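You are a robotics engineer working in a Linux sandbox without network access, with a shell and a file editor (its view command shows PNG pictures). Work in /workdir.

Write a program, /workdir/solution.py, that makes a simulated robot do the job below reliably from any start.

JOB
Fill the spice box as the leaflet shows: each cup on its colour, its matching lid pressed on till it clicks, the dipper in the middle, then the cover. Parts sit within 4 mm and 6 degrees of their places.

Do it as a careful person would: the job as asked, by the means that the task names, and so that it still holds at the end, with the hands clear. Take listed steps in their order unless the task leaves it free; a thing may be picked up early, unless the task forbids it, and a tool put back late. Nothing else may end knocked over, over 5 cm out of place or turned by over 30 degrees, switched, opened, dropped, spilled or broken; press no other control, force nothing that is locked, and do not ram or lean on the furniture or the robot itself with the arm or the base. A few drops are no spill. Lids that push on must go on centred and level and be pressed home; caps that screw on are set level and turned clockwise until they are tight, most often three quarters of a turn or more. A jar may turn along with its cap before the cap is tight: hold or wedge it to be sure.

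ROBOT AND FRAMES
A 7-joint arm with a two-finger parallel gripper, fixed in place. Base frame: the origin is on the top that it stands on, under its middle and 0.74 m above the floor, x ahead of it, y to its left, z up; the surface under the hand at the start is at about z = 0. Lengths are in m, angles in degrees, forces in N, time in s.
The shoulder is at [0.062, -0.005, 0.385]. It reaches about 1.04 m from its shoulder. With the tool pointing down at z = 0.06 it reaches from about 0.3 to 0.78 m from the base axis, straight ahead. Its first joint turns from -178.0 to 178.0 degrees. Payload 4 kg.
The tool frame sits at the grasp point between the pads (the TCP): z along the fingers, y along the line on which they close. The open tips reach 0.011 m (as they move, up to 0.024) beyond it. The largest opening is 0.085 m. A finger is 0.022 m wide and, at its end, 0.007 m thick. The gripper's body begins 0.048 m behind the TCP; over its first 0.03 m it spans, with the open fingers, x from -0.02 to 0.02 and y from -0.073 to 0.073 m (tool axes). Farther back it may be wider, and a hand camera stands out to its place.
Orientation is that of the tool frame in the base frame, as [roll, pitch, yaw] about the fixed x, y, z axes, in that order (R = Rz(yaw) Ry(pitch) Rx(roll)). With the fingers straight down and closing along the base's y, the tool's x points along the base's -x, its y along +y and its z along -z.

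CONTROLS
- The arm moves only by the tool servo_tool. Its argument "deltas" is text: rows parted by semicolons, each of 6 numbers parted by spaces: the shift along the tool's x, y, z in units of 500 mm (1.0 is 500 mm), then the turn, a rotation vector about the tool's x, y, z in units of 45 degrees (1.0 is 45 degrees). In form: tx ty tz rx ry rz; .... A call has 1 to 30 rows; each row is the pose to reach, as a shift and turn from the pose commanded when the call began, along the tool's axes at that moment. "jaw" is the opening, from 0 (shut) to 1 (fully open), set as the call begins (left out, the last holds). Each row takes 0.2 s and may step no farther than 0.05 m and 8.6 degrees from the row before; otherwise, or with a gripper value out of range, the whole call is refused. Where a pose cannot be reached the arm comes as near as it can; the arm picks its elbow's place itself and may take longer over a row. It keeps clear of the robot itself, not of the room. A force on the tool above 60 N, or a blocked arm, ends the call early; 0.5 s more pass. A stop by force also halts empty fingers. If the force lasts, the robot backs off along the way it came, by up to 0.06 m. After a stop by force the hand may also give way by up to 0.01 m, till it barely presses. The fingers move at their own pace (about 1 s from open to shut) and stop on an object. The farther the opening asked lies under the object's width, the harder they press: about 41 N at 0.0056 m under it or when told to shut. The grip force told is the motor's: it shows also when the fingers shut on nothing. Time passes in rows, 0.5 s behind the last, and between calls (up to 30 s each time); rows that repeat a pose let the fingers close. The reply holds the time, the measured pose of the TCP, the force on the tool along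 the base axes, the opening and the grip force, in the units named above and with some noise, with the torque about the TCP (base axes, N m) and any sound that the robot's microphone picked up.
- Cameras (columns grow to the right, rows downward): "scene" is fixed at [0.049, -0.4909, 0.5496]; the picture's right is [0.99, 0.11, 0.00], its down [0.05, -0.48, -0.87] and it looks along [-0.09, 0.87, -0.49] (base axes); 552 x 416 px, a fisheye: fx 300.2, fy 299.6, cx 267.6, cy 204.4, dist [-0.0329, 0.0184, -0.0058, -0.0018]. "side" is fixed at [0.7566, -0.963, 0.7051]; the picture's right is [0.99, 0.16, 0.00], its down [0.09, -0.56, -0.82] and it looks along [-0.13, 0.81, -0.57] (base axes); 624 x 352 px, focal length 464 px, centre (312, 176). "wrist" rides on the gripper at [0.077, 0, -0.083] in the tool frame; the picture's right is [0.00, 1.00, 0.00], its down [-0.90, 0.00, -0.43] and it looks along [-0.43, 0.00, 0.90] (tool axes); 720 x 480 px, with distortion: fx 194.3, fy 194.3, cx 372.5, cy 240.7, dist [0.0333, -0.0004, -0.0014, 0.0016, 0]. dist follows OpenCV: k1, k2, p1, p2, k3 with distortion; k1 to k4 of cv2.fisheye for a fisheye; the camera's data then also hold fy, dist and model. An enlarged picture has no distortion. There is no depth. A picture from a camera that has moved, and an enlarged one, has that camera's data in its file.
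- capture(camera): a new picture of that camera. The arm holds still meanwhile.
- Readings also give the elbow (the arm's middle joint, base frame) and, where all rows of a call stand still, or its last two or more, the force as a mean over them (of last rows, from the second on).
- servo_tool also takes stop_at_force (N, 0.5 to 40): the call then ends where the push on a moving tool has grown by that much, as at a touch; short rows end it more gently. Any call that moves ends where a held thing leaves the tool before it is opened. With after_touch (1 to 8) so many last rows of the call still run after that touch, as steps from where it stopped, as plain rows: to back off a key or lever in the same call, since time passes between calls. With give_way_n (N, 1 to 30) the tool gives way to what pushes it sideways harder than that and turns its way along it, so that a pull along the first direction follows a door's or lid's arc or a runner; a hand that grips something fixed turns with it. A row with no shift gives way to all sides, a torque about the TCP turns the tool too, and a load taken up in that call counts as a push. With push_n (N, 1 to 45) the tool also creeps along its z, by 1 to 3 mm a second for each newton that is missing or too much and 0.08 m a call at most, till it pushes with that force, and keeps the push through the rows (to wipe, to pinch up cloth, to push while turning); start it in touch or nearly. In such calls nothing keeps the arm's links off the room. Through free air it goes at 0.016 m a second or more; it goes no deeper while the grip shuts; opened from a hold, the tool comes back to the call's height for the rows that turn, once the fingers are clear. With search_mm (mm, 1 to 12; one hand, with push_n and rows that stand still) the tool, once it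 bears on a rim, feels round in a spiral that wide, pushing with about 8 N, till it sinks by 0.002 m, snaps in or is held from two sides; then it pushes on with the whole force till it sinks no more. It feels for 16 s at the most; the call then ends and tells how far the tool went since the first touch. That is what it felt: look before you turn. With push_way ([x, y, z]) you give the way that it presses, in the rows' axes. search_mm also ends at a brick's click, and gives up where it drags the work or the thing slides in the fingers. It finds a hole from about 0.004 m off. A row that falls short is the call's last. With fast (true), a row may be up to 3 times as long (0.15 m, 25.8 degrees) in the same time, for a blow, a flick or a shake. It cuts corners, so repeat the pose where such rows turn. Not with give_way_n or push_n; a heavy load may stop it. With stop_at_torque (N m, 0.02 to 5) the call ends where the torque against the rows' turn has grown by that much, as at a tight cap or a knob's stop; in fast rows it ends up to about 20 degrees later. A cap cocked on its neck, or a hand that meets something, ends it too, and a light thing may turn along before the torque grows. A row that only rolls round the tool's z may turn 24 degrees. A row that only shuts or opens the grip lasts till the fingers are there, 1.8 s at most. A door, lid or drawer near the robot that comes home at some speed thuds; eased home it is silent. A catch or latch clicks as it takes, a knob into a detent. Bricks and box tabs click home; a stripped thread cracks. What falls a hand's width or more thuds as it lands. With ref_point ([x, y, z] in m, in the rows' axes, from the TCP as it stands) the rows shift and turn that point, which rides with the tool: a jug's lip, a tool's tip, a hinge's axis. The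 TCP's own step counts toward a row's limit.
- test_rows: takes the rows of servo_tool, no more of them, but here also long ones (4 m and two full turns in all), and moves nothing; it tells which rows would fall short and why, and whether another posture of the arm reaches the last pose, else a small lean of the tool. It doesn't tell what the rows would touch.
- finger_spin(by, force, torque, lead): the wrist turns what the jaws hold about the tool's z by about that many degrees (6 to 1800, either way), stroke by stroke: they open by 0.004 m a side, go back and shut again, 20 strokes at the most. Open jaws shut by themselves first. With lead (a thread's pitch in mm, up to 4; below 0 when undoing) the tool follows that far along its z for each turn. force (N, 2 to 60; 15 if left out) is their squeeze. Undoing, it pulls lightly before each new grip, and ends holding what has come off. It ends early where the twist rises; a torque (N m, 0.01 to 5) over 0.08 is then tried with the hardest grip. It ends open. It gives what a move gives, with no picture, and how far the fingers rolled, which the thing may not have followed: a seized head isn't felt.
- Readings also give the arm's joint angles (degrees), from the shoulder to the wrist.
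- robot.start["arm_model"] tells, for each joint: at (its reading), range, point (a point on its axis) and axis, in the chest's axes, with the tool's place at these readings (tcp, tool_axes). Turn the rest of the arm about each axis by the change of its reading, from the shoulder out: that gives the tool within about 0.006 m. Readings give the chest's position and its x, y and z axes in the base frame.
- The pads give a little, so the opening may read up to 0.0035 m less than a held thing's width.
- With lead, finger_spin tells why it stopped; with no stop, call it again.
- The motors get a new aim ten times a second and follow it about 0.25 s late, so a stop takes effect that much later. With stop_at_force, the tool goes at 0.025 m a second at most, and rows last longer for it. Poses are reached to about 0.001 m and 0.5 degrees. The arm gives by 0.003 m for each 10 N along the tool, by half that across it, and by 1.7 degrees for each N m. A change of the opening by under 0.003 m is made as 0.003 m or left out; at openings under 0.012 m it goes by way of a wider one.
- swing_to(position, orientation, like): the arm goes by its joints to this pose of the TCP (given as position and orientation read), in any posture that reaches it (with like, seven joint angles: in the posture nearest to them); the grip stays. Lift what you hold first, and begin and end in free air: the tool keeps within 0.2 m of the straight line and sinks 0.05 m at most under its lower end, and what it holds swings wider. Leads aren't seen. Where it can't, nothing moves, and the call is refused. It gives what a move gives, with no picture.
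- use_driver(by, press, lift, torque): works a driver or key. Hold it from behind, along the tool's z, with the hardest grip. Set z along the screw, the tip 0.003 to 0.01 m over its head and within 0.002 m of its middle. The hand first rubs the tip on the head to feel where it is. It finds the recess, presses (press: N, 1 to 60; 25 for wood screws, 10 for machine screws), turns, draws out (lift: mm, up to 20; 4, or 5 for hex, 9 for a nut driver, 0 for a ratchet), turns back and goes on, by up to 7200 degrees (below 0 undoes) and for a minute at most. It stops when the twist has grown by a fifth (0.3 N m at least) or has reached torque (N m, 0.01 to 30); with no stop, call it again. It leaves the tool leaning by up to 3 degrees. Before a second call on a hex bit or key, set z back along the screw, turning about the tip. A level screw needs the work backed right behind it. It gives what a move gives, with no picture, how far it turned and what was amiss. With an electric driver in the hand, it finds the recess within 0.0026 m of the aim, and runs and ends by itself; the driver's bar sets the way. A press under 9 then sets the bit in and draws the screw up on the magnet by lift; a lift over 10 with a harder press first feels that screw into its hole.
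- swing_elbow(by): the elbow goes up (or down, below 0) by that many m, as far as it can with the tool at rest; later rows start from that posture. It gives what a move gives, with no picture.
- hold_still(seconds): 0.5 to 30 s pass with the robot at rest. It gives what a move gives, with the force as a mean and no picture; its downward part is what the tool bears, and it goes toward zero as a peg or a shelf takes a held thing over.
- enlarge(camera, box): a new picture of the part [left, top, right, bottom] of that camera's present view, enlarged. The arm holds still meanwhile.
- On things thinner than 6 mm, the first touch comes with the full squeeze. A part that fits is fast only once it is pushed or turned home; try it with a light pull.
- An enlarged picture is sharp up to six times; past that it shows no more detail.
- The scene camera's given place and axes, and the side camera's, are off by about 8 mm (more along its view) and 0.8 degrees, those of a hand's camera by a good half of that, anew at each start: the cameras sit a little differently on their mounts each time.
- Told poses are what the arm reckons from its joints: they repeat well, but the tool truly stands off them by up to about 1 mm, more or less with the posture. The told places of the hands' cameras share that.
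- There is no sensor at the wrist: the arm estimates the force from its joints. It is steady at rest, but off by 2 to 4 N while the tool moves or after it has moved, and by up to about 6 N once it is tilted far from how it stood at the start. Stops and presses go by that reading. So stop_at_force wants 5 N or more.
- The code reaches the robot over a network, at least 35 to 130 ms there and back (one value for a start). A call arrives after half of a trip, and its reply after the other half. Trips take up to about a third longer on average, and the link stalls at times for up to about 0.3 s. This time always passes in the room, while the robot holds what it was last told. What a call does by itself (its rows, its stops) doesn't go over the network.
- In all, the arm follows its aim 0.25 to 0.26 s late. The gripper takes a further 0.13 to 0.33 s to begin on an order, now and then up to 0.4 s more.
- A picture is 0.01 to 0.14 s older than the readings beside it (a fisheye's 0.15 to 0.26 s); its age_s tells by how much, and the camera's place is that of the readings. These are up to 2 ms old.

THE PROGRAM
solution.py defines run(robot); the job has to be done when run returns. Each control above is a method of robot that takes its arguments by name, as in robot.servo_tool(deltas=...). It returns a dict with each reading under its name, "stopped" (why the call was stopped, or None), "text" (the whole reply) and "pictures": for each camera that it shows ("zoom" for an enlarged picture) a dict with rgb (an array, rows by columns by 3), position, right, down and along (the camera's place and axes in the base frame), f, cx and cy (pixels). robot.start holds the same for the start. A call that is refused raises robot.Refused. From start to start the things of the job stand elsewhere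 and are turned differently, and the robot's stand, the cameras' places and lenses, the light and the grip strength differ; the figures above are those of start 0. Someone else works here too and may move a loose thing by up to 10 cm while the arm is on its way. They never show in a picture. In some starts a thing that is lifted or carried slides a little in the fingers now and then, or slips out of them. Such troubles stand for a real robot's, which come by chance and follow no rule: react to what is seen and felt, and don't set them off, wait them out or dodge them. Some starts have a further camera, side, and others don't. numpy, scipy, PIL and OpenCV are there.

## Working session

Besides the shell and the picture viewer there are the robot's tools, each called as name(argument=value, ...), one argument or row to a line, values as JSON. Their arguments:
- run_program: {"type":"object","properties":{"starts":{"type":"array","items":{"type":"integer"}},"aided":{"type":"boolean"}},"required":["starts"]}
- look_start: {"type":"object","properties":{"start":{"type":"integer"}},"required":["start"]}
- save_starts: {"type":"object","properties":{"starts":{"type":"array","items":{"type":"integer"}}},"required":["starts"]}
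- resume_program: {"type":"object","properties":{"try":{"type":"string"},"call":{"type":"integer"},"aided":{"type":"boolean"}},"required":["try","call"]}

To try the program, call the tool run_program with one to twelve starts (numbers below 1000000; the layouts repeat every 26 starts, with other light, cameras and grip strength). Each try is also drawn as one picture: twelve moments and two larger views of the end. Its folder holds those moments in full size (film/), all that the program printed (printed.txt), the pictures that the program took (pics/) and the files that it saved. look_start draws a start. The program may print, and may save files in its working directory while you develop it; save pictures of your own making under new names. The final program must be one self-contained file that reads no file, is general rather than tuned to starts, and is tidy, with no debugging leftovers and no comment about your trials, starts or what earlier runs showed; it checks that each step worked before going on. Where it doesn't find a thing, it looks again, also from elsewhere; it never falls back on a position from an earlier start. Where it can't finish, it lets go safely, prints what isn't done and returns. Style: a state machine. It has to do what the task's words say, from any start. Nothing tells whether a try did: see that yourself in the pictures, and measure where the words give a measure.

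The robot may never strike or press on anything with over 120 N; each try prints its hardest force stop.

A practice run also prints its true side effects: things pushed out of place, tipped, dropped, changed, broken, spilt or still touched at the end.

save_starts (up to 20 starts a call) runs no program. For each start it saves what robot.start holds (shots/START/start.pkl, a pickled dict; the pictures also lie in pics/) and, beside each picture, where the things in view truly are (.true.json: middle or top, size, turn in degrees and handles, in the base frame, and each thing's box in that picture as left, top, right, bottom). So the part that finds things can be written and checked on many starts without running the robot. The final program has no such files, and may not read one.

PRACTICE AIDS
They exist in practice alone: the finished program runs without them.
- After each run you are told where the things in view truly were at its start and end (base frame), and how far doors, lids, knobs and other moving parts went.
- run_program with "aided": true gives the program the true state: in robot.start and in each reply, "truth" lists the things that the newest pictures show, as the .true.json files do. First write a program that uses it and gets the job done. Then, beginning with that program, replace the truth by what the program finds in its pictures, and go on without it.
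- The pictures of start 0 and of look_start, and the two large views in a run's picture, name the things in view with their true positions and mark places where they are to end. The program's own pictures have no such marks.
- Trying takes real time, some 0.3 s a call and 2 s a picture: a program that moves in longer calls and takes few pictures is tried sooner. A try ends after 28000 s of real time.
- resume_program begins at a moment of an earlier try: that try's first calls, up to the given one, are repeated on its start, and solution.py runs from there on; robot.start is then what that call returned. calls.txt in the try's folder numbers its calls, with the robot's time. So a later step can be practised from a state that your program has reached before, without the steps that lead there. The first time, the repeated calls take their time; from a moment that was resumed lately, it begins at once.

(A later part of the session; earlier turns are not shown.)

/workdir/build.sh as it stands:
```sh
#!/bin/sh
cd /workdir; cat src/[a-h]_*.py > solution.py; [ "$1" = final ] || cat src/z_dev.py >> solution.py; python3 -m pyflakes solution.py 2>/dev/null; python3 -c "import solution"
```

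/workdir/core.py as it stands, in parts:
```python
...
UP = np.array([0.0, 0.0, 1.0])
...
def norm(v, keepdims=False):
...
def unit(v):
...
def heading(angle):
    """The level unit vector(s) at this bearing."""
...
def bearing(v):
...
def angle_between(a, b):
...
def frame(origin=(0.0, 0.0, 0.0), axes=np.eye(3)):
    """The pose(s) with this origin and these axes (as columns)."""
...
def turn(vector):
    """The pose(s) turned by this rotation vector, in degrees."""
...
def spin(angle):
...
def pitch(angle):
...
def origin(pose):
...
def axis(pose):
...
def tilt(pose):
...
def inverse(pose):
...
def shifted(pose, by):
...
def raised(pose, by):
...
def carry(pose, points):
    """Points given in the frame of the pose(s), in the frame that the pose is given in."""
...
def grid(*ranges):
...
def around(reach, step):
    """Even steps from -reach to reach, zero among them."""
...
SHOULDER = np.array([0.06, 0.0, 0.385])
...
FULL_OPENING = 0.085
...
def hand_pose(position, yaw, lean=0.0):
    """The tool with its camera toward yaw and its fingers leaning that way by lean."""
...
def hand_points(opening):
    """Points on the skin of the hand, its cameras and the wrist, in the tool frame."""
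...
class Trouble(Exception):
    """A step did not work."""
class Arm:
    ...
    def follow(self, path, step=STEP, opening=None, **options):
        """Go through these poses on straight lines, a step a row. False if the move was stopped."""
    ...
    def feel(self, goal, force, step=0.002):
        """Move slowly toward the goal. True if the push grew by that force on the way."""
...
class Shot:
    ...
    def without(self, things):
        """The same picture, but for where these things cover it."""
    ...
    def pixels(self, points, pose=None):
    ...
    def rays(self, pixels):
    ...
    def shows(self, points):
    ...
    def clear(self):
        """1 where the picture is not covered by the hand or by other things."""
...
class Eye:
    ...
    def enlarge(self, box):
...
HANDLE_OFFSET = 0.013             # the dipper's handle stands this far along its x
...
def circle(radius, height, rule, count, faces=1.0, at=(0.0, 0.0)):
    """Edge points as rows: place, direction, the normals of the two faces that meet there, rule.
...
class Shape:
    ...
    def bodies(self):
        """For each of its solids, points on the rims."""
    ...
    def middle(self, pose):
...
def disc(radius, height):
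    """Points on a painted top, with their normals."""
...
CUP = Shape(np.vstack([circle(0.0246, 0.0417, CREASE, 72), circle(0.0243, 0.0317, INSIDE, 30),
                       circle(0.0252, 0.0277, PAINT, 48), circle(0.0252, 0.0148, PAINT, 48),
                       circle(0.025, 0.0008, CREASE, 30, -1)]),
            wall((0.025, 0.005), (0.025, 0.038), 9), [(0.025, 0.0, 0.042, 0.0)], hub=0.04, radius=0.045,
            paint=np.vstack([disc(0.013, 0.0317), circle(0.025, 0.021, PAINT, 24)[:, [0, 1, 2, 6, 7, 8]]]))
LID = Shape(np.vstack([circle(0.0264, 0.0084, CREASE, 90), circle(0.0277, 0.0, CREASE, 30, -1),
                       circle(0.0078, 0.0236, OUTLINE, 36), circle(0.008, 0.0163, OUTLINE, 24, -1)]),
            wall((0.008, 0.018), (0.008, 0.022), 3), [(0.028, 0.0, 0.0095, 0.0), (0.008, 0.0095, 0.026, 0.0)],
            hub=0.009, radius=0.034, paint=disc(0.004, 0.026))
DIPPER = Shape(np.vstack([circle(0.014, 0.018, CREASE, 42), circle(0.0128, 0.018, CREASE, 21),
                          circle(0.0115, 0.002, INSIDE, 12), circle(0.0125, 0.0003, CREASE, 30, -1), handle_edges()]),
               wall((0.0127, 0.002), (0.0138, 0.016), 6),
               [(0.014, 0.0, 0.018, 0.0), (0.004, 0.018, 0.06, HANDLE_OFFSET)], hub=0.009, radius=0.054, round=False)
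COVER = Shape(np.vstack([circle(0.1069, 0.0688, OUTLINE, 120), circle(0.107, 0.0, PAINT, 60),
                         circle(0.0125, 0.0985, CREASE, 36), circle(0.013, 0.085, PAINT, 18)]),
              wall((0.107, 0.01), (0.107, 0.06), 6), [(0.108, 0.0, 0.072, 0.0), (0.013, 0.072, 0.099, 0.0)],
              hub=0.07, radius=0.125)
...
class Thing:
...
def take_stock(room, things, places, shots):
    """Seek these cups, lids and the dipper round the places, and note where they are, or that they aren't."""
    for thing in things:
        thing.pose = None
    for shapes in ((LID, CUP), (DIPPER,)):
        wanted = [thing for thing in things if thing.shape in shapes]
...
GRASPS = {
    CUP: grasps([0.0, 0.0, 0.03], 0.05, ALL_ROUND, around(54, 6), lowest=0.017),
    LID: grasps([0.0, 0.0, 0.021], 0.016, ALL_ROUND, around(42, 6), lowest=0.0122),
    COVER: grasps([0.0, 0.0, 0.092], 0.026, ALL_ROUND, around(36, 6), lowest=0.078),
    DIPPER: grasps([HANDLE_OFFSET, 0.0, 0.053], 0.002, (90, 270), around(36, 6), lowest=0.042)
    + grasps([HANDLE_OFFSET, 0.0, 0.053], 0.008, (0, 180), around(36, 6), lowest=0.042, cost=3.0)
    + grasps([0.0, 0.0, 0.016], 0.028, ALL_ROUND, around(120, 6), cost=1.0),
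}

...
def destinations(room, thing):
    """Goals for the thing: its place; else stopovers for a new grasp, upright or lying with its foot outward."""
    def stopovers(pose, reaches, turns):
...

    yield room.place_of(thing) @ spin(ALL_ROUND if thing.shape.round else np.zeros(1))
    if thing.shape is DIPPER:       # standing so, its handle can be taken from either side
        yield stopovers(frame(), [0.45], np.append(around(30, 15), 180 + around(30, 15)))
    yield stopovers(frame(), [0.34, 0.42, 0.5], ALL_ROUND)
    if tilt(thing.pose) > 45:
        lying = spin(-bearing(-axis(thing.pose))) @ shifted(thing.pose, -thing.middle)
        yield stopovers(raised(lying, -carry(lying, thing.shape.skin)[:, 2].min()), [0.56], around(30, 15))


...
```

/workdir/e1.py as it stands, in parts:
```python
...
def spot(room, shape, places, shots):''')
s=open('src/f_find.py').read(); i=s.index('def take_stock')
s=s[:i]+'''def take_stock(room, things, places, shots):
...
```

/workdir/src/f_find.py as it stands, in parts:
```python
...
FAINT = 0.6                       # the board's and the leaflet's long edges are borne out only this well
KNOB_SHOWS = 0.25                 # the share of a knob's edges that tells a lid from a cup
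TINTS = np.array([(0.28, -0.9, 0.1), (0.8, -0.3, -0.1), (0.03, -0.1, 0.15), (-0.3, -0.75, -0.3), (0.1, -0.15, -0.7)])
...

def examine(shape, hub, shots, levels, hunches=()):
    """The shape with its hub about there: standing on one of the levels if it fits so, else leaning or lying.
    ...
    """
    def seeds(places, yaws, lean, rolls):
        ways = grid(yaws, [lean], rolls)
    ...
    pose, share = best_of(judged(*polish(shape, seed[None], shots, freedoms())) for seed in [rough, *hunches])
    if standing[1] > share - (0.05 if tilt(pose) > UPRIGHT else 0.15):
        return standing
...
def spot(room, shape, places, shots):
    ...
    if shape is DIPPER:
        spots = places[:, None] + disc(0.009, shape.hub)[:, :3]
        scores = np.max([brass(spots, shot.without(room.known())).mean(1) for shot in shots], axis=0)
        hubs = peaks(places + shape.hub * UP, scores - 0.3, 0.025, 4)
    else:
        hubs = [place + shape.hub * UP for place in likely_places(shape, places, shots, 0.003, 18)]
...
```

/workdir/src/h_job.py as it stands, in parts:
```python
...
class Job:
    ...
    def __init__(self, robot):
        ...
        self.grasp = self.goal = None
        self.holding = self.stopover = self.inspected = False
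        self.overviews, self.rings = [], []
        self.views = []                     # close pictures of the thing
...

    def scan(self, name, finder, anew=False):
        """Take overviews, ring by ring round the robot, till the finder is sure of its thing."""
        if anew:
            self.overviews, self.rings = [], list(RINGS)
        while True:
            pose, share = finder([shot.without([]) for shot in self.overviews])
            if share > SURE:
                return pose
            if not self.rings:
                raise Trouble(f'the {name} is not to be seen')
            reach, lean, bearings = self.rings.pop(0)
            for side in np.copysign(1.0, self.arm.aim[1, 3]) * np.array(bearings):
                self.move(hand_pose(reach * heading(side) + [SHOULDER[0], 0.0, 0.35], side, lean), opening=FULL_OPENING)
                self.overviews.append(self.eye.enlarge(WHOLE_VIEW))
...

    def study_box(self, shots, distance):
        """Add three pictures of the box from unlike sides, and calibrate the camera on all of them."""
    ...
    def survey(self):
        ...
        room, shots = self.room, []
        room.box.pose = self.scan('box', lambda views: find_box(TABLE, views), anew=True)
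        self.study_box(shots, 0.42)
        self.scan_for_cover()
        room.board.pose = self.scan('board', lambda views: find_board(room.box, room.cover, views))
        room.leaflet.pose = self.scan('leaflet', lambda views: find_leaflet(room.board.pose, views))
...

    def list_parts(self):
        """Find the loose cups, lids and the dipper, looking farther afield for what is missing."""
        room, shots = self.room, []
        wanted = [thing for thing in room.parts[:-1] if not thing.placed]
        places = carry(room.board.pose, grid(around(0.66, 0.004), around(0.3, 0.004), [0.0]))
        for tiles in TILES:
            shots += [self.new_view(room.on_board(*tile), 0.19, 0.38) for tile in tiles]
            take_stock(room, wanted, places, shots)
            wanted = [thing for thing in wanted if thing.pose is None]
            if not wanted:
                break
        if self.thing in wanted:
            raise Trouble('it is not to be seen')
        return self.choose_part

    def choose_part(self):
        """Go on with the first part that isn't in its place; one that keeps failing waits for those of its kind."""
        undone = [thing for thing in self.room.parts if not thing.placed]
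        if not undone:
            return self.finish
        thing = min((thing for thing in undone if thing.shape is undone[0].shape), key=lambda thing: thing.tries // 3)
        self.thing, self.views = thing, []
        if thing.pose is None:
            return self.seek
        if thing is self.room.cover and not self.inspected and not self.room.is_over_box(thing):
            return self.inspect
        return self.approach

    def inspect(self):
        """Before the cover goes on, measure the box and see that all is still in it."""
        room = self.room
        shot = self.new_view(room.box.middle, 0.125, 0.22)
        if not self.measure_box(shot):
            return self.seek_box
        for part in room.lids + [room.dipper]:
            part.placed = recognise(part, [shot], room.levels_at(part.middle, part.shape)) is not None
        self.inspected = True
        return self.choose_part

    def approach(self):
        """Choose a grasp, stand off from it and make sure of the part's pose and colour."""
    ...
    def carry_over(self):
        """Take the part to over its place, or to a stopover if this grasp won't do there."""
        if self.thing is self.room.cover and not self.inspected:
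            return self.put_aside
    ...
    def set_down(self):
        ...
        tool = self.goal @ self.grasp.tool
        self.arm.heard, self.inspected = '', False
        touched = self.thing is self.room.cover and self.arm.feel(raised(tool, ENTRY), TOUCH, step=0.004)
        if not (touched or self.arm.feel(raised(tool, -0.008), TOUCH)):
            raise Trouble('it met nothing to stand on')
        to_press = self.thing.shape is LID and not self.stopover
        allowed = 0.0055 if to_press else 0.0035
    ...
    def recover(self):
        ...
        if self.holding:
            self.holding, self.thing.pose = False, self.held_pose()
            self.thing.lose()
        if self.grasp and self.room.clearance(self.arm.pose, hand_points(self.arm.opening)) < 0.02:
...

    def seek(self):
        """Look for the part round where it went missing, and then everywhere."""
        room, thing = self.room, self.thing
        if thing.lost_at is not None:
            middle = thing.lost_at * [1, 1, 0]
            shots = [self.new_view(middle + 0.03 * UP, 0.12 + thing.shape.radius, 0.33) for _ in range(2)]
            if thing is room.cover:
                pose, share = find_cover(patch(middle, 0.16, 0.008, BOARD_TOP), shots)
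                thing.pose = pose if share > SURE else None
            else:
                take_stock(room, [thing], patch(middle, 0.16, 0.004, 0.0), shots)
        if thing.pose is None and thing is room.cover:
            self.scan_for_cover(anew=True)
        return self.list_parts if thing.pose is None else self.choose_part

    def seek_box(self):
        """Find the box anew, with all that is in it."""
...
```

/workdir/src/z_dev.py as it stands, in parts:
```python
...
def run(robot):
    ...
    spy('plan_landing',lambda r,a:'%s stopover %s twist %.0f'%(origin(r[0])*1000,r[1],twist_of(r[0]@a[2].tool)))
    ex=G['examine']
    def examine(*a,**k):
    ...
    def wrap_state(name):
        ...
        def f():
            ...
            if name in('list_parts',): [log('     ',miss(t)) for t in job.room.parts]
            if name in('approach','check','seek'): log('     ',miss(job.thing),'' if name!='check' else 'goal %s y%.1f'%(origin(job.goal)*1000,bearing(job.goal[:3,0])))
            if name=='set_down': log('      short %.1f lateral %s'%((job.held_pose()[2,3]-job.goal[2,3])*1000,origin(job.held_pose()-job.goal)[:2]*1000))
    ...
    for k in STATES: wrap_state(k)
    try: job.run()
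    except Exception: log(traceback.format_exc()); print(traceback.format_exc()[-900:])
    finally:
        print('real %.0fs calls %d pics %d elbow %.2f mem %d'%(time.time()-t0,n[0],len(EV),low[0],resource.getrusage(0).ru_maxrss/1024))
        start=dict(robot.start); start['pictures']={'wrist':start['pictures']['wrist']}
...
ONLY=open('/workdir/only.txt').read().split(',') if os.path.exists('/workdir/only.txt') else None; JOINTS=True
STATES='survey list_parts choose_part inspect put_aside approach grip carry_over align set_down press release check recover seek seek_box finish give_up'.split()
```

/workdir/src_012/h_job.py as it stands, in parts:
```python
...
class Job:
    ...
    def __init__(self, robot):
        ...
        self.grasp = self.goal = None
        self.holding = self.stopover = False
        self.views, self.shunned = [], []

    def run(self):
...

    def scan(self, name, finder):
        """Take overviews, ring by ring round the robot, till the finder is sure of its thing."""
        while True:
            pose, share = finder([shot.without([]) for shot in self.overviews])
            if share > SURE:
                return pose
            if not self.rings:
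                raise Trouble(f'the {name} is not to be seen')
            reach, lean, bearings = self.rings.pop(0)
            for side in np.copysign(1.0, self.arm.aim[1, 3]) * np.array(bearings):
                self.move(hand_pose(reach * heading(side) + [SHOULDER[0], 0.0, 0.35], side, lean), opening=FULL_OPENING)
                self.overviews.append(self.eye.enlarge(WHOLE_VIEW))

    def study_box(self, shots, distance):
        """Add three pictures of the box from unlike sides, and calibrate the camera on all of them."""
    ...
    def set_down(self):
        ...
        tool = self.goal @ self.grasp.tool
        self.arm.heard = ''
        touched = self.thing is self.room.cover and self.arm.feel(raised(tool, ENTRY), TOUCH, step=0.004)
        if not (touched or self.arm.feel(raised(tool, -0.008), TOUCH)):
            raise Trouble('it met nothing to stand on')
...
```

```bash
cd /workdir && g(){ echo == $1; grep -v 'J#' runs/016_start$1/log.txt | grep -m1 -B$2 -A$3 '!!' | cut -c1-170; }; g 10 9 17; g 15 6 2; g 18 5 14; g 23 5 12; g 8 5 10
```

```text
== 10
      examine 1 [379.3 359.8  12. ] t0.0 y0 share 0.77
      black cup [379.3 359.8  12. ] t0.0 ERR [-0.7 -0.2 -0. ] t0 y89.0 
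#94 880s t=194 APPROACH [black cup]
      plan_grasp w50 lean 6 pick twist 6 lean [0. 6. 0.]
      black cup [379.3 359.8  12. ] t0.0 ERR [-0.7 -0.2 -0. ] t0 y89.0 
#94 882s t=194 GRIP [black cup]
      #95 [382.2 363.2  85.1] F [1.9, -2.1, 0.9] op 67.9 0.0 
      #96 [379.9 360.4  50.8] F [0.5, -0.5, 0.3] op 67.9 0.0 8.0
      #97 [379.9 360.4  50.8] F [0.5, -0.4, 0.2] op 42.8 0.1 
   !! Trouble('the jaws did not shut on it as they should')
#97 909s t=201 RECOVER [black cup]
#99 917s t=204 CHOOSE_PART [black cup]
#99 917s t=204 APPROACH [black cup]
      plan_grasp w50 lean 12 pick twist 45 lean [ 0. 12.  0.]
      examine 1 [374.8 328.9  29.3] t44.0 y123 share 0.16
   !! Trouble('it is not where it was')
#101 934s t=208 RECOVER [black cup]
#101 934s t=208 CHOOSE_PART [black cup]
#101 934s t=208 SEEK [black cup]
      black cup [289.4 389.8  12.6] t1.3 ERR [-0.5  1.2  0.6] t0 y89.0 
#106 977s t=217 CHOOSE_PART [black cup]
#106 977s t=217 APPROACH [black cup]
      plan_grasp w50 lean 12 pick twist -53 lean [-1.3 12.3  0. ]
      examine 1 [288.5 389.5  12. ] t0.0 y0 share 0.79
      black cup [288.5 389.5  12. ] t0.0 ERR [-1.5  0.5  0. ] t0 y89.0 
#108 1023s t=233 APPROACH [black cup]
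      plan_grasp w50 lean 12 pick twist -52 lean [ 0. 12.  0.]
== 15
      plan_grasp w50 lean 12 pick twist -12 lean [ -0. -12.   0.]
      red cup [481.3 620.5   0. ] t0.0 ERR [-0.7 -0.5  0. ] t0 y64.0 
#50 477s t=114 GRIP [red cup]
      #51 [473.9 614.3  75.1] F [-0.3, -2.1, 0.3] op 68.0 0.0 
      #52 [478.9 619.6  40.5] F [-0.1, -2.1, -0.4] op 68.0 0.1 8.0
      #53 [478.9 619.5  40.6] F [-0.1, -2.2, -0.4] op 42.8 0.1 
   !! Trouble('the jaws did not shut on it as they should')
#53 498s t=121 RECOVER [red cup]
#55 508s t=124 CHOOSE_PART [red cup]
== 18
      #95 [597.7  44.5  84.5] F [0.3, -0.6, 1.2] op 68.4 0.1 
      #96 [597.8  44.9  49.8] F [1.4, 0.1, 0.4] op 68.4 0.1 8.0
      #97 [597.8  44.8  50. ] F [1.3, 0.5, 0.4] op 49.1 16.5 
#97 913s t=211 CARRY_OVER [black cup]
      #98 [597.9  44.6 122.4] F [0.9, -0.7, -0.1] op 42.8 0.1  stopped in row 5: the held thing left the tool; the commanded pose is 
   !! Trouble('the arm was stopped on its way (stopped in row 5: the held thing left the tool; the commanded pose is now the measured one)')
#98 923s t=213 RECOVER [black cup]
#98 923s t=213 CHOOSE_PART [black cup]
#98 923s t=213 SEEK [black cup]
      black cup [589.9  68.8  12. ] t0.0 ERR [-0.1 -0.2  0. ] t0 y51.0 
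#104 973s t=225 CHOOSE_PART [black cup]
#104 973s t=225 APPROACH [black cup]
      plan_grasp w50 lean 0 pick twist -7 lean [0. 0. 0.]
      examine 1 [590.   68.8  12. ] t0.0 y0 share 0.81
      black cup [590.   68.8  12. ] t0.0 ERR [ 0.  -0.2  0. ] t0 y51.0 
#106 1018s t=241 APPROACH [black cup]
      plan_grasp w50 lean 0 pick twist -7 lean [0. 0. 0.]
      black cup [590.   68.8  12. ] t0.0 ERR [ 0.  -0.2  0. ] t0 y51.0 
#106 1019s t=241 GRIP [black cup]
      #107 [590.2  68.6  85.4] F [0.1, -0.5, 0.1] op 68.0 0.1 
== 23
      #194 [288.1 798.9  33.5] F [-0.2, -1.0, -1.1] op 45.8 0.1 8.0
      #195 [288.2 798.9  33.6] F [-0.2, -1.0, -1.0] op 28.0 30.3 
#195 1793s t=403 CARRY_OVER [dipper]
      plan_landing [199.6 467.1  12. ] stopover True twist 0
      #197 [266.9 716.  136.4] F [-1.4, -2.3, -1.5] op 21.3 0.1  heard: thud stopped in row 4: the held thing left the tool; the commanded pose is 
   !! Trouble('the arm was stopped on its way (stopped in row 4: the held thing left the tool; the commanded pose is now the measured one)')
#197 1807s t=406 RECOVER [dipper]
#197 1807s t=406 CHOOSE_PART [dipper]
#197 1807s t=406 SEEK [dipper]
      dipper [274.  798.5  13.9] t88.4 y-150.0 ERR [ 0.3 -0.8  0.7] t88 y-150.0 
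#202 1834s t=414 CHOOSE_PART [dipper]
#202 1834s t=414 APPROACH [dipper]
      plan_grasp w28 lean 42 pick twist 59 lean [  0.  -46.4   0. ]
      examine 1 [273.8 798.4  14. ] t88.7 y-151 share 0.72
      dipper [273.8 798.4  14. ] t88.7 y-150.6 ERR [-0.1 -1.   0.6] t88 y-150.0 
#205 1861s t=423 APPROACH [dipper]
      plan_grasp w28 lean 42 pick twist 58 lean [  0.  -46.7   0. ]
      examine 2 [274.3 798.5  10.9] t88.2 y-150 share 0.74
== 8
      #188 [610.  221.3  80.2] F [-1.0, 0.0, 0.6] op 20.4 0.0 8.0
      #189 [610.  221.3  80.3] F [-0.9, 0.3, 0.6] op 2.4 34.7 
#189 1803s t=409 CARRY_OVER [dipper]
      plan_landing [306.2  -7.5  24. ] stopover False twist -35
      #191 [413.3  26.2 172.6] F [0.0, 0.6, 0.0] op 0.0 30.1  heard: thud stopped in row 11: the held thing left the tool; the commanded pose is
   !! Trouble('the arm was stopped on its way (stopped in row 11: the held thing left the tool; the commanded pose is now the measured one)')
#191 1822s t=413 RECOVER [dipper]
#191 1822s t=413 CHOOSE_PART [dipper]
#191 1822s t=413 SEEK [dipper]
      dipper [468.8  60.6  12. ] t0.0 y126.3 ERR [-1.2  0.6 -0. ] t0 y-161.0 
#195 1845s t=420 CHOOSE_PART [dipper]
#195 1845s t=420 APPROACH [dipper]
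      plan_grasp w2 lean 12 pick twist 31 lean [ -0. -12.   0.]
      examine 1 [469.7  60.2  12. ] t0.0 y-163 share 0.69
      dipper [469.7  60.2  12. ] t0.0 y-162.6 ERR [-0.3  0.2 -0. ] t0 y-161.0 
#198 1870s t=429 APPROACH [dipper]
```

```bash
cd /workdir && python3 - <<'E'
from dev import *
C=load()
ev=events(C,'016_start23')
e=[e for e in ev if e.call==202][0]; print(e.truth['brass dipper']); print(e.truth['black knobbed lid']); print(ev[8].truth.get('black knobbed lid'))
for run in sorted(glob.glob('runs/01[1-6]*/log.txt')):
    L=[l for l in open(run) if 'J#' not in l]
    for i,l in enumerate(L):
        if 'left the tool' in l and '#' in l[:8]:
            st=[x for x in L[:i] if x.startswith('#')][-1]; print(run[5:-8],st.strip(),l.strip()[:40])
E
```

```text
{'name': 'brass dipper', 'centre': [0.288, 0.773, 0.014], 'size': [0.028, 0.028, 0.06], 'yaw': -150.0, 'tilt': 88, 'foot_top_z': [-0.007, 0.035], 'call': 202}
{'name': 'black knobbed lid', 'centre': [0.235, 0.227, 0.072], 'size': [0.056, 0.056, 0.026], 'yaw': -39.0, 'tilt': 0, 'foot_top_z': [0.059, 0.084], 'call': 202}
{'name': 'black knobbed lid', 'centre': [0.138, 0.696, 0.022], 'size': [0.056, 0.056, 0.026], 'yaw': 8.0, 'tilt': 22, 'foot_top_z': [-0.001, 0.046], 'call': 21}
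012_start3 #77 596s t=165 CARRY_OVER [green cup] #78 [766.2  73.8 127.5] F [-0.3, 0.4, -0
012_start3 #217 1751s t=437 CARRY_OVER [cover] #218 [ 186.1 -255.4  187.5] F [-0.5, 1.2
016_start18 #97 913s t=211 CARRY_OVER [black cup] #98 [597.9  44.6 122.4] F [0.9, -0.7, -0
016_start23 #195 1793s t=403 CARRY_OVER [dipper] #197 [266.9 716.  136.4] F [-1.4, -2.3, 
016_start8 #189 1803s t=409 CARRY_OVER [dipper] #191 [413.3  26.2 172.6] F [0.0, 0.6, 0.
```

```bash
cd /workdir && python3 - <<'E'
from ed import edit
edit('f','''def examine(shape, hub, shots, levels, hunches=()):''','''def judged(shape, shots, pose, share):
    """A fit; for the dipper, marked down unless its handle is borne out too, for its bowl says little of its turn."""
    if shape is DIPPER:
        face = carry(pose, grid([HANDLE_OFFSET], [-0.001, 0.001], np.linspace(0.025, 0.058, 12)))
        share *= (0.6 + 0.15 * np.mean([brass(face, shot) for shot in shots])
                  + 0.35 * match(HANDLE, pose[None], shots, 0.0003)[0])
    return pose, share


def attitudes(shape, yaws, lean, rolls):
    """Poses with the shape's hub at the origin: rolled about its axis, which leans toward each of the yaws."""
    ways = grid(yaws, [lean], rolls)
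    return spin(ways[:, 0]) @ pitch(ways[:, 1]) @ spin(ways[:, 2]) @ frame(-shape.hub * UP)


def examine(shape, hub, shots, levels, hunches=()):''')
s=open('src/f_find.py').read()
a=s.index("    def seeds(places, yaws, lean, rolls):"); b=s.index("    if standing[1] > share - (0.05")
s=s[:a]+'''    def seeds(places, *way):
        return shifted(attitudes(shape, *way)[:, None], places).reshape(-1, 4, 4)

    def best(fits):
        return best_of(judged(shape, shots, *found) for found in fits)

    rolls = np.zeros(1) if shape.round else np.arange(0, 360, 10)
    sight, places = hub - origin(shots[-1].pose), patch(hub, 0.009, 0.0015, hub[2])
    standing = best(polish(shape, seeds(places + sight * (level + shape.hub - hub[2]) / sight[2], [0], 0, some),
                           shots, SLIDES if shape.round else SLIDES_AND_SPINS, 8 if shape.round else 3)
                    for level in levels for some in np.array_split(rolls, min(len(rolls), 9)))
    ways = [([0], 0)] + [([yaw], 18) for yaw in range(0, 360, 60)]
    ways += [(yaw + around(15, 15), lean) for yaw in range(0, 360, 45) for lean in (88, 110) if shape is DIPPER]
    places = patch(hub, 0.009, 0.003 if shape.round else 0.0045, hub[2])
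    rough = best(fit(shape, seeds(places, *way, rolls[::2]), shots, freedoms(), 0.0015) for way in ways)[0]
    pose, share = best(polish(shape, seed[None], shots, freedoms()) for seed in [rough, *hunches])
'''+s[b:]
s=s.replace('''        spots = places[:, None] + disc(0.009, shape.hub)[:, :3]
        scores = np.max([brass(spots, shot.without(room.known())).mean(1) for shot in shots], axis=0)
        hubs = peaks(places + shape.hub * UP, scores - 0.3, 0.025, 4)
''','''        hubs = places + shape.hub * UP
        hubs = peaks(hubs, np.max([brass_round(hubs, shot.without(room.known())) for shot in shots], axis=0), 0.025, 4)
''').replace('''def judged(shape''','''def brass_round(hubs, shot):
    """Above 0 where there is enough brass round a point for the dipper's bowl to be there."""
    return brass(hubs[:, None] + disc(0.009, 0.0)[:, :3], shot).mean(1) - 0.3


def judged(shape''')
s+='''def rummage(room, thing, middle, shots):
    """The pose of a thing that may have fallen about there, however it lies and on whatever; else None."""
    shape = thing.shape
    blur, leans = (0.005, (0, 12, 24, 36)) if shape is COVER else (0.003, (0, 20, 45, 70, 90, 115, 137, 180))
    ways = np.vstack([attitudes(shape, np.linspace(0, 360, 1 + int(20 * np.sin(np.radians(lean))), endpoint=False),
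                                lean, [0] if shape.round else range(0, 360, 45)) for lean in leans])
    hubs = np.vstack([patch(middle, SEARCH_REACH, 1.7 * blur, height) for height in np.arange(0.022, 0.16, 0.026)])
    gap = room.gap(hubs - max(shape.hub - 0.03, 0.0) * UP)
    hubs, fits = hubs[(gap > 0.0) & (gap < 0.045)], []
    for shot in shots:
        seen = hubs[shot.shows(hubs) & (brass_round(hubs, shot) > 0 if shape is DIPPER else True)]
        if not len(seen):
            continue
        scores = np.array([match(shape, shifted(way, seen), [shot], blur) for way in ways])
        for hub in peaks(seen, scores.max(0), 0.4 * shape.radius, 16):
            likely = ways[np.argsort(-scores[:, np.argmin(norm(seen - hub))])[:12]]
            depths = hub + np.outer(around(0.03, 0.003), unit(hub - origin(shot.pose)))
            seeds = shifted(likely[:, None], depths).reshape(-1, 4, 4)
            fits.append(judged(shape, shots, *fit(shape, seeds, shots, freedoms(), 0.002)))
    for pose, share in sorted(fits, key=lambda found: -found[1]):
        apart = all(norm(shape.middle(pose) - other.middle) > 0.018 for other in room.known())
        if (share > SURE and apart and room.gap(carry(pose, shape.skin)).min() > -0.014
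                and any(has_its_colour(thing, pose, shot) for shot in shots)):
            return pose
    return None


'''
s=s.replace("KNOB_SHOWS = 0.25","SEARCH_REACH = 0.16               # a lost thing is sought this far round one point at a time\nKNOB_SHOWS = 0.25")
open('src/f_find.py','w').write(s)
E
tail -c 300 src/f_find.py | cat -A | tail -5; cat > t35.py <<'E'
from dev import *
C=load(); np.set_printoptions(precision=1,suppress=True,linewidth=200)
ims=[]; J=C.judged; F=[]
def j(*a):
    r=J(*a); F.append(r); return r
C.judged=j
for pat in sys.argv[1:]:
  pat,_,calls=pat.partition(':')
  for run in sorted(r.split('/')[-1] for r in glob.glob(f'runs/{pat}')):
    ev=[e for e in events(C,run) if e.state=='seek']; seen=set()
    for a,b in zip(ev[::2],ev[1::2]):
        if (calls and str(b.call) not in calls.split(',')) or (not calls and a.thing in seen): continue
        seen.add(a.thing); room,th=room_of(C,b); th.pose=None; shots=[shot_of(C,a),shot_of(C,b)]; t=b.truth.get(NAMES[th.name])
        r=shots[1].rays([shots[1].rgb.shape[1]/2,shots[1].rgb.shape[0]/2]); o=C.origin(shots[1].pose); mid=o+r*(0.03-o[2])/r[2]
        F.clear(); t0=time.time(); th.pose=C.rummage(room,th,mid,shots); dt=time.time()-t0
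        mine=[s for p,s in F if p is th.pose]
        others=sorted([s for p,s in F if th.pose is None or C.norm(th.shape.middle(p)-th.middle)>0.018 if all(C.norm(th.shape.middle(p)-o.middle)>0.018 for o in room.known())],reverse=True)[:2]
        err=None if th.pose is None else (centre(C,th)-t['centre'])*1000
        print(run,b.call,th.name,'true z %.0f tilt %d'%(t['centre'][2]*1000,t['tilt']),'| err',err,'' if err is None else 'tilt %.0f share %.2f'%(C.tilt(th.pose),mine[0]),'others',np.round(others,2).tolist(),'%.0fs'%dt,flush=True)
        if err is None or C.norm(err)>6 or calls:
            for s in shots: ims.append(label(draw(C,s,[] if err is None else [(th.shape,th.pose,(255,0,255))],crop=(np.array(t['centre']),th.shape.radius+0.03),size=300),f'{run} {b.call} {th.name}'))
if ims: sheet(ims,4,'v/a.png')
E
python3 t35.py '016_*' '012_start3' '012_start21' 012_start25
```

```text
                and any(has_its_colour(thing, pose, shot) for shot in shots)):$
            return pose$
    return None$
$
$
016_start0 92 green cup true z 21 tilt 0 | err [ 0.9 -0.6 -0.3] tilt 1 share 0.76 others [0.53, 0.5] 9s
016_start10 106 black cup true z 33 tilt 0 | err [-0.5  1.6 -1. ] tilt 177 share 0.58 others [0.56, 0.54] 8s
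016_start15 61 red cup true z 21 tilt 0 | err [-0.1 -0.2  0.5] tilt 2 share 0.74 others [0.62, 0.53] 10s
016_start18 104 black cup true z 33 tilt 0 | err [-0.1  0.1  0.5] tilt 0 share 0.79 others [0.52, 0.51] 8s
016_start23 202 dipper true z 14 tilt 88 | err [ 1.   0.9 -9.4] tilt 88 share 0.55 others [0.29, 0.28] 1s
016_start8 195 dipper true z 42 tilt 0 | err [-0.3  0.4 -2.2] tilt 1 share 0.48 others [0.35, 0.3] 4s
016_start9 236 dipper true z 54 tilt 0 | err None  others [0.31, 0.31] 6s
012_start3 222 cover true z 62 tilt 0 | err [ 0.4 -0.7 -1.1] tilt 0 share 0.86 others [0.36, 0.3] 1s
012_start21 213 dipper true z 26 tilt 88 | err None  others [0.39, 0.36] 1s
012_start21 217 dipper true z 26 tilt 88 | err [-5.1 -4.1 -7.6] tilt 110 share 0.44 others [0.36, 0.35] 1s
```

```bash
cd /workdir && python3 - <<'E'
s=open('src/f_find.py').read()
a=s.index("def rummage(")
s=s[:a]+'''def rummage(room, thing, middle, shots):
    """The pose of a thing that may have fallen about there, however it lies and on whatever; else None."""
    def possible(pose):
        points = carry(pose, np.vstack([shape.skin, shape.bodies[0].mean(0)]))
        return room.gap(points, but=room.box).min() > -0.007 and any(has_its_colour(thing, pose, one) for one in shots)

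    shape = thing.shape
    blur = np.clip(shape.solids[0][0] / 8, 0.002, 0.005)
    ways = np.vstack([attitudes(shape, np.linspace(0, 360, 1 + int(20 * np.sin(np.radians(lean))), endpoint=False),
                                lean, [0] if shape.round else range(0, 360, 30))
                      for lean in ((0, 12, 24, 36) if shape is COVER else (0, 20, 45, 70, 90, 112, 137, 180))])
    hubs = np.vstack([patch(middle, SEARCH_REACH, 1.7 * blur, height) for height in np.arange(0.022, 0.16, 0.026)])
    gap = room.gap(hubs - max(shape.hub - 0.03, 0.0) * UP)
    hubs, fits = hubs[(gap > 0.0) & (gap < 0.045)], []
    for shot in shots:              # one picture tells the line of sight to it, both together how far off it is
        seen = hubs[shot.shows(hubs) & (brass_round(hubs, shot) > 0 if shape is DIPPER else True)]
        scores = np.array([match(shape, shifted(way, seen), [shot], blur) for way in ways if len(seen)], ndmin=2)
        for hub in peaks(seen, scores.max(0), 0.4 * shape.radius, 16):
            likely = ways[np.argsort(-scores[:, np.argmin(norm(seen - hub))])[:30]]
            depths = np.outer(around(0.03, 0.003), unit(hub - origin(shot.pose)))
            seeds = shifted(likely[:, None, None], patch(hub, 0.6 * blur, 0.6 * blur, hub[2])[:, None] + depths)
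            fits.append(fit(shape, seeds.reshape(-1, 4, 4), shots, freedoms(), 0.0015))
    poses = [pose for pose, _ in sorted(fits, key=lambda found: -found[1]) if possible(pose)]
    fits = [examine(shape, shape.middle(pose), shots, room.levels_at(origin(pose), shape), [pose]) for pose in poses[:4]]
    pose, share = best_of(found for found in fits if possible(found[0]))
    return pose if share > SURE else None


'''
open('src/f_find.py','w').write(s)
s=open('t35.py').read()
s=s.replace("J=C.judged","J=C.examine").replace("C.judged=j","C.examine=j").replace(" if all(C.norm(th.shape.middle(p)-o.middle)>0.018 for o in room.known())","")
open('t35.py','w').write(s)
E
python3 t35.py '016_*' '012_start3' '012_start21' 012_start25
```

```text
016_start0 92 green cup true z 21 tilt 0 | err [ 1.2 -0.5  0. ] tilt 0 share 0.74 others [] 14s
016_start10 106 black cup true z 33 tilt 0 | err [-0.4  1.5  0. ] tilt 0 share 0.69 others [0.41, 0.41] 13s
016_start15 61 red cup true z 21 tilt 0 | err [0.5 0.1 0. ] tilt 0 share 0.72 others [0.62, 0.56] 15s
016_start18 104 black cup true z 33 tilt 0 | err [-0.1  0.1  0. ] tilt 0 share 0.78 others [0.41, 0.35] 14s
016_start23 202 dipper true z 14 tilt 88 | err [ 0.4 -0.4 -1.4] tilt 88 share 0.66 others [0.32, 0.27] 13s
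016_start8 195 dipper true z 42 tilt 0 | err [-0.1  0.5 -0. ] tilt 0 share 0.48 others [0.29] 23s
016_start9 236 dipper true z 54 tilt 0 | err [-1.3  0.3  0. ] tilt 0 share 0.57 others [0.38, 0.36] 34s
012_start3 222 cover true z 62 tilt 0 | err [ 0.4 -0.6 -0.5] tilt 0 share 0.84 others [0.3] 3s
012_start21 213 dipper true z 26 tilt 88 | err [232.4  55.9 -10.8] tilt 88 share 0.55 others [0.46, 0.46] 11s
012_start21 217 dipper true z 26 tilt 88 | err [-0.6 -1.6 -2.9] tilt 83 share 0.57 others [0.57, 0.48] 12s
```

```bash
cd /workdir && cat > t36.py <<'E'
from dev import *
C=load(); ims=[]
run,calls=sys.argv[1],[int(x) for x in sys.argv[2].split(',')]
ev=events(C,run)
for e in ev:
    if e.call in calls:
        s=shot_of(C,e); room,th=room_of(C,e); im=draw(C,s,[(t.shape,t.pose,(255,0,255)) for t in room.known() if '-n' not in sys.argv])
        t=e.truth.get(NAMES[th.name])
        if t: cv2.circle(im,tuple(int(x) for x in s.pixels(np.array(t['centre']))),30,(0,255,0),1)
        ims.append(label(im,f'{run} {e.call} {e.state} {e.thing}'))
sheet(ims,2,'v/a.png')
E
python3 t36.py 012_start21 211,213 && grep -v 'J#' runs/012_start21/log.txt | grep -A3 '#20[5-9] \|#21[0-7] ' | cut -c1-140 | head -24
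```

```text
#205 1660s t=437 APPROACH [dipper]
      plan_grasp w2 lean 30 pick twist -71 lean [ 48.1 -45.5   0. ]
      examine 2 [567.9 257.   25.6] t88.8 y87 share 0.71
      dipper [567.9 257.   25.6] t88.8 y87.0 ERR [ 1.9 -1.1  0.2] t88 y86.0 
#207 1675s t=443 APPROACH [dipper]
      plan_grasp w2 lean 24 pick twist -82 lean [ 54.  -48.1   0. ]
      dipper [567.9 257.   25.6] t88.8 y87.0 ERR [ 1.9 -1.1  0.2] t88 y86.0 
#207 1676s t=443 GRIP [dipper]
      #208 [467.9 254.7  51.9] F [-0.1, -0.9, -1.4] op 20.4 0.1 
      #209 [498.  262.4  42.7] F [-0.7, -0.2, -1.9] op 20.4 0.2 8.0 stopped in row 10: the force on the tool changed by as much as was ask
   !! Trouble('the fingers touched something')
#209 1692s t=449 RECOVER [dipper]
#211 1700s t=452 SEEK [dipper]
      dipper [563.3 256.7   9.7] t84.7 y88.1 ERR [ -2.6  -1.5 -13.6] t88 y86.0 
#213 1715s t=456 CHOOSE_PART [dipper]
#213 1715s t=456 APPROACH [dipper]
   !! Trouble('there is no way to grip it')
#213 1717s t=456 RECOVER [dipper]
#213 1717s t=456 SEEK [dipper]
      dipper [564.2 256.5   9.7] t90.3 y87.9 ERR [ -1.8  -1.4 -16.5] t88 y86.0 
#215 1732s t=461 CHOOSE_PART [dipper]
#215 1732s t=461 APPROACH [dipper]
   !! Trouble('there is no way to grip it')
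#215 1733s t=461 RECOVER [dipper]
```

View /workdir/v/a.png

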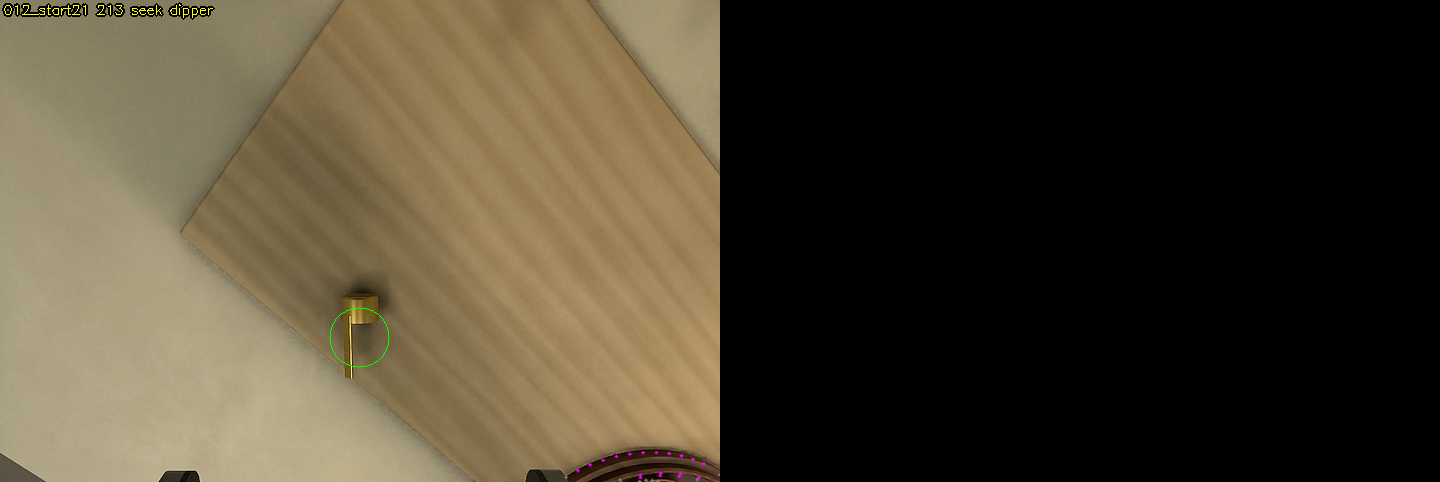

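```bash
cd /workdir && ls runs/016_start7; python3 - <<'E'
from ed import edit
edit('g',"""    CUP: grasps([0.0, 0.0, 0.03], 0.05, ALL_ROUND, around(54, 6), lowest=0.017),
    LID: grasps([0.0, 0.0, 0.021], 0.016, ALL_ROUND, around(42, 6), lowest=0.0122),
""","""    CUP: grasps([0.0, 0.0, 0.03], 0.05, ALL_ROUND, around(54, 6), lowest=0.017)
    + grasps([0.0, 0.0, 0.021], 0.05, ALL_ROUND, 180 + around(120, 6), cost=1.0),
    LID: grasps([0.0, 0.0, 0.021], 0.016, ALL_ROUND, around(42, 6), lowest=0.0122)
    + grasps([0.0, 0.0, 0.005], 0.055, ALL_ROUND, 180 + around(96, 6), cost=3.0),
""","ALL_ROUND, around(120, 6), cost=1.0),\n}","ALL_ROUND, around(180, 6), cost=1.0),\n}",
'''"""Goals for the thing: its place; else stopovers for a new grasp, upright or lying with its foot outward."""''',
'''"""Sets of goals for the thing, the best first: its place, and then stopovers for a new grasp."""''',
"""    yield room.place_of(thing) @ spin(ALL_ROUND if thing.shape.round else np.zeros(1))
""","""    def leaning(lean):              # with its foot along x, and resting on the level
        pose = pitch(tilt(thing.pose) - lean) @ spin(-bearing(-axis(thing.pose))) @ shifted(thing.pose, -thing.middle)
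        return raised(pose, -carry(pose, thing.shape.skin)[:, 2].min())

    rolls = spin(ALL_ROUND if thing.shape.round else np.zeros(1))
    yield room.place_of(thing) @ rolls
""","""    if tilt(thing.pose) > 45:
        lying = spin(-bearing(-axis(thing.pose))) @ shifted(thing.pose, -thing.middle)
        yield stopovers(raised(lying, -carry(lying, thing.shape.skin)[:, 2].min()), [0.56], around(30, 15))
""","""    if tilt(thing.pose) > 35:
        if thing.shape is LID:      # from this lean it settles flat by itself
            yield (stopovers(leaning(48), [0.5], around(150, 30))[:, None] @ rolls).reshape(-1, 4, 4)
        yield (stopovers(leaning(90), [0.56], around(30, 15))[:, None] @ rolls).reshape(-1, 4, 4)
""")
s=open('src/h_job.py').read()
def sub(a,b,new):
    global s
    i=s.index(a); j=s.index(b,i); s=s[:i]+new+s[j:]
sub("    def scan(self","    def study_box",'''    def scan(self, name, finder):
        """Take overviews, ring by ring round the robot, till the finder is sure of its thing."""
        while True:
            pose, share = finder([shot.without([]) for shot in self.overviews])
            if share > SURE:
                return pose
            if not self.rings:
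                raise Trouble(f'the {name} is not to be seen')
            reach, lean, bearings = self.rings.pop(0)
            for side in np.copysign(1.0, self.arm.aim[1, 3]) * np.array(bearings):
                self.move(hand_pose(reach * heading(side) + [SHOULDER[0], 0.0, 0.35], side, lean), opening=FULL_OPENING)
                self.overviews.append(self.eye.enlarge(WHOLE_VIEW))

''')
s=s.replace("""        room.box.pose = self.scan('box', lambda views: find_box(TABLE, views), anew=True)
        self.study_box(shots, 0.42)
        self.scan_for_cover()
""","""        self.overviews, self.rings = [], list(RINGS)
        room.box.pose = self.scan('box', lambda views: find_box(TABLE, views))
        self.study_box(shots, 0.42)
        beside = TABLE[norm(TABLE - origin(room.box.pose)) > 0.2]
        room.cover.pose = self.scan('cover', lambda views: find_cover(beside, views))
""")
sub("    def list_parts","    def approach",'''    def list_parts(self):
        """Find the loose cups, lids and the dipper, looking farther afield for what is missing."""
        room, shots = self.room, []
        places = carry(room.board.pose, grid(around(0.66, 0.004), around(0.3, 0.004), [0.0]))
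        for tiles in TILES:
            wanted = [thing for thing in room.parts if thing.pose is None]
            if wanted:
                shots += [self.new_view(room.on_board(*tile), 0.19, 0.38) for tile in tiles]
                take_stock(room, wanted, places, shots)
        return self.choose_part

    def choose_part(self):
        """Go on with a missing part, else the first one not in its place; one that keeps failing waits its turn."""
        room = self.room
        undone = [thing for thing in room.parts if not thing.placed]
        if not undone:
            return self.finish
        due = [thing for thing in undone if thing.pose is None or thing.shape is undone[0].shape]
        self.thing, self.views = min(due, key=lambda thing: (thing.tries // 3, thing.pose is not None)), []
        if self.thing.pose is None:
            return self.seek
        if self.in_doubt and not any(thing.pose is not None and room.is_over_box(thing) for thing in undone):
            return self.inspect
        return self.approach

    def inspect(self):
        """Measure the box, and see that all that was put in it is still in its place."""
        room = self.room
        shot = self.new_view(room.box.middle, 0.125, 0.22)
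        if not self.measure_box(shot):
            return self.seek_box
        for part in [lid if lid.placed else cup for cup, lid in zip(room.cups, room.lids)] + [room.dipper]:
            if part.placed:
                pose = recognise(part, [shot], room.levels_at(part.middle, part.shape))
                part.pose = part.pose if pose is None else pose
                part.placed = pose is not None and room.in_place(part)
        self.in_doubt = False
        return self.choose_part

''')
s=s.replace("        self.holding = self.stopover = self.inspected = False\n","        self.holding = self.stopover = False\n        self.in_doubt = False               # whether the box and what is in it are due to be inspected\n")
s=s.replace("if self.thing is self.room.cover and not self.inspected:","if self.thing is self.room.cover and self.in_doubt:")
s=s.replace("""        self.arm.heard, self.inspected = '', False
""","""        self.arm.heard = ''
        self.in_doubt |= self.thing.shape in (DIPPER, COVER) and not self.stopover
""")
s=s.replace("""        if not (touched or self.arm.feel(raised(tool, -0.008), TOUCH)):
            raise Trouble('it met nothing to stand on')
""","""        if not (touched or self.arm.feel(raised(tool, -0.012), TOUCH) or self.stopover):
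            raise Trouble('it met nothing to stand on')
""")
s=s.replace("""            self.holding, self.thing.pose = False, self.held_pose()
            self.thing.lose()""","""            self.holding, self.in_doubt, self.thing.pose = False, True, self.held_pose()
            self.thing.lose()""")
sub("    def seek(self)","    def seek_box",'''    def seek(self):
        """Look for the part round where it went missing, and then ever farther from there."""
        room, thing = self.room, self.thing
        last = room.on_board(*TILES[1][0]) if thing.lost_at is None else thing.lost_at
        spots = np.vstack([[*last[:2], 0.03], patch(last, 0.6, 1.4 * SEARCH_REACH, 0.03)])
        spots = spots[(room.fixed_gap(spots) > 0.0) & (norm(spots) < 1.0) & (spots[:, 0] > -0.15)]
        for middle in spots[np.argsort(norm(spots - last))][:4 + 2 * thing.tries]:
            with suppress(Trouble):
                shots = [self.new_view(middle, 0.12 + thing.shape.radius, 0.33) for _ in range(2)]
                thing.pose = rummage(room, thing, middle, shots)
            if thing.pose is not None:
                return self.choose_part
        thing.tries += 1
        raise Trouble('it is not to be seen')

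''')
s=s.replace("""        if share > SURE:
            room.move_box(turned_by_colours(room, pose, [shot]))
            return self.carry_over if self.holding else self.choose_part
        if self.holding:
            return self.put_aside
        raise Trouble('the box is not to be seen')
""","""        before, self.in_doubt = room.box.middle, True
        if share > SURE:
            room.move_box(turned_by_colours(room, pose, [shot]))
        if self.holding:
            return self.carry_over if norm(room.box.middle - before) > 0.004 else self.put_aside
        if share < SURE:
            raise Trouble('the box is not to be seen')
        return self.choose_part
""")
open('src/h_job.py','w').write(s)
edit('f',"""    for thing in things:
        thing.pose = None
    for shapes""","    for shapes",'and note where they are, or that they aren\'t."""','and note where they are."""')
edit('z',"    try: job.run()\n","""    import builtins,random
    G['print']=lambda *a:(log('PRINT',*a),builtins.print(*a) if not DROP or 'Not done' in a[0] or 'filled' in a[0] else 0)
    if DROP:
        rnd=random.Random(str(robot.start['joint angles'])+str(DROP)); dropped=set(); mv=job.move
        def move(goal,*on,**k):
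            if cur[0]=='carry_over' and job.thing.name not in dropped and not job.stopover:
                dropped.add(job.thing.name)
                if rnd.random()<DROP.get(job.thing.name.split()[-1],0):
                    pts=np.vstack([hand_points(job.arm.opening),carry(inverse(job.grasp.tool),job.thing.shape.skin)])
                    path=route(job.room,job.arm.aim,job.arm.twist,goal,pts,job.thing); i=max(1,min(len(path)-1,int(len(path)*rnd.uniform(*DROP['span']))))
                    job.arm.follow(path[:i]); job.arm.follow(path[i:i+3],opening=job.grasp.width+0.02); job.thing.tries-=1
                    log('DROP',job.thing.name,i,len(path)); raise Trouble('forced drop')
            return mv(goal,*on,**k)
        job.move=move
    try: job.run()
""","        print('real %.0fs","        builtins.print('real %.0fs","STATES='survey","DROP=eval(open('/workdir/drops.txt').read()) if os.path.exists('/workdir/drops.txt') else None\nSTATES='survey",
"if name in('approach','check','seek'): log(","if name=='inspect': log('      unplaced',[t.name for t in job.room.parts if not t.placed and t.pose is not None and job.room.is_over_box(t)])\n            if name in('approach','check','seek'): log(",
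"    ex=G['examine']","    spy('rummage',lambda r,a:'%s truth %s'%(r if r is None else origin(r)*1000,[(t['centre'],t['tilt'],n[0]-t['call']) for t in [T.get(_NAMES[a[1].name])] if t]))\n    ex=G['examine']",
"if not DROP or 'Not done' in a[0]","if not DROP or 'Not done' in a[0] or 'Error' in a[0]")
E
./build.sh; cat > t37.py <<'E'
from dev import *
C=load(); np.set_printoptions(precision=0,suppress=True,linewidth=200)
ev=events(C,'016_start7'); e=[e for e in ev if e.state=='approach'][0]; room,_=room_of(C,e)
for t in room.parts[:-1]: t.pose=None
for c in room.cups[1:]: c.pose=room.place_of(c); c.placed=True
for th,lean in [(room.cups[0],90),(room.cups[0],180),(room.lids[1],137),(room.lids[1],180),(room.dipper,135)]:
  for xy in [(0.55,0.1),(0.72,0.24)]:
    out=[]
    for yaw in (0,90,180,270):
        p=C.spin(yaw)@C.pitch(lean); th.pose=C.shifted(p,[*xy,0.012-C.carry(p,th.shape.skin)[:,2].min()]); t0=time.time()
        g=C.plan_grasp(room,th,e.aim,[])
        if g is None: out.append('none'); continue
        goal,stop=C.plan_landing(room,th,g,th.pose@g.tool)
        out.append('w%.0f pick%.0f land%.0f tilt%.0f %s %.0fs'%(g.width*1000,C.angle_between(C.axis(th.pose@g.tool),-C.UP),C.angle_between(C.axis(goal@g.tool),-C.UP),C.tilt(goal),'S' if stop else 'P',time.time()-t0))
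    print(th.name,lean,xy,' | '.join(out)); th.pose=None
E
python3 t37.py
```

```text
calls.txt
events.pkl
film
film.png
log.txt
pics
printed.txt
solution.py
yellow cup 90 (0.55, 0.1) w50 pick0 land0 tilt90 S 1s | w50 pick54 land36 tilt0 P 1s | w50 pick50 land42 tilt0 P 0s | w50 pick48 land42 tilt0 P 1s
yellow cup 90 (0.72, 0.24) w50 pick6 land6 tilt90 S 1s | w50 pick6 land6 tilt90 S 1s | w50 pick54 land36 tilt0 P 1s | w50 pick55 land36 tilt0 P 0s
yellow cup 180 (0.55, 0.1) none | none | none | none
yellow cup 180 (0.72, 0.24) none | none | none | none
red lid 137 (0.55, 0.1) w55 pick37 land54 tilt48 S 1s | w55 pick35 land54 tilt48 S 3s | w55 pick55 land36 tilt48 S 2s | w55 pick35 land54 tilt48 S 3s
red lid 137 (0.72, 0.24) none | w55 pick26 land24 tilt90 S 2s | w55 pick53 land36 tilt48 S 1s | w55 pick47 land42 tilt48 S 1s
red lid 180 (0.55, 0.1) none | none | none | none
red lid 180 (0.72, 0.24) none | none | none | none
dipper 135 (0.55, 0.1) w28 pick27 land18 tilt90 S 3s | w28 pick27 land18 tilt90 S 5s | w28 pick27 land18 tilt90 S 3s | w28 pick27 land18 tilt90 S 5s
dipper 135 (0.72, 0.24) none | w28 pick30 land23 tilt90 S 4s | w28 pick27 land18 tilt90 S 1s | w28 pick27 land18 tilt90 S 2s
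```

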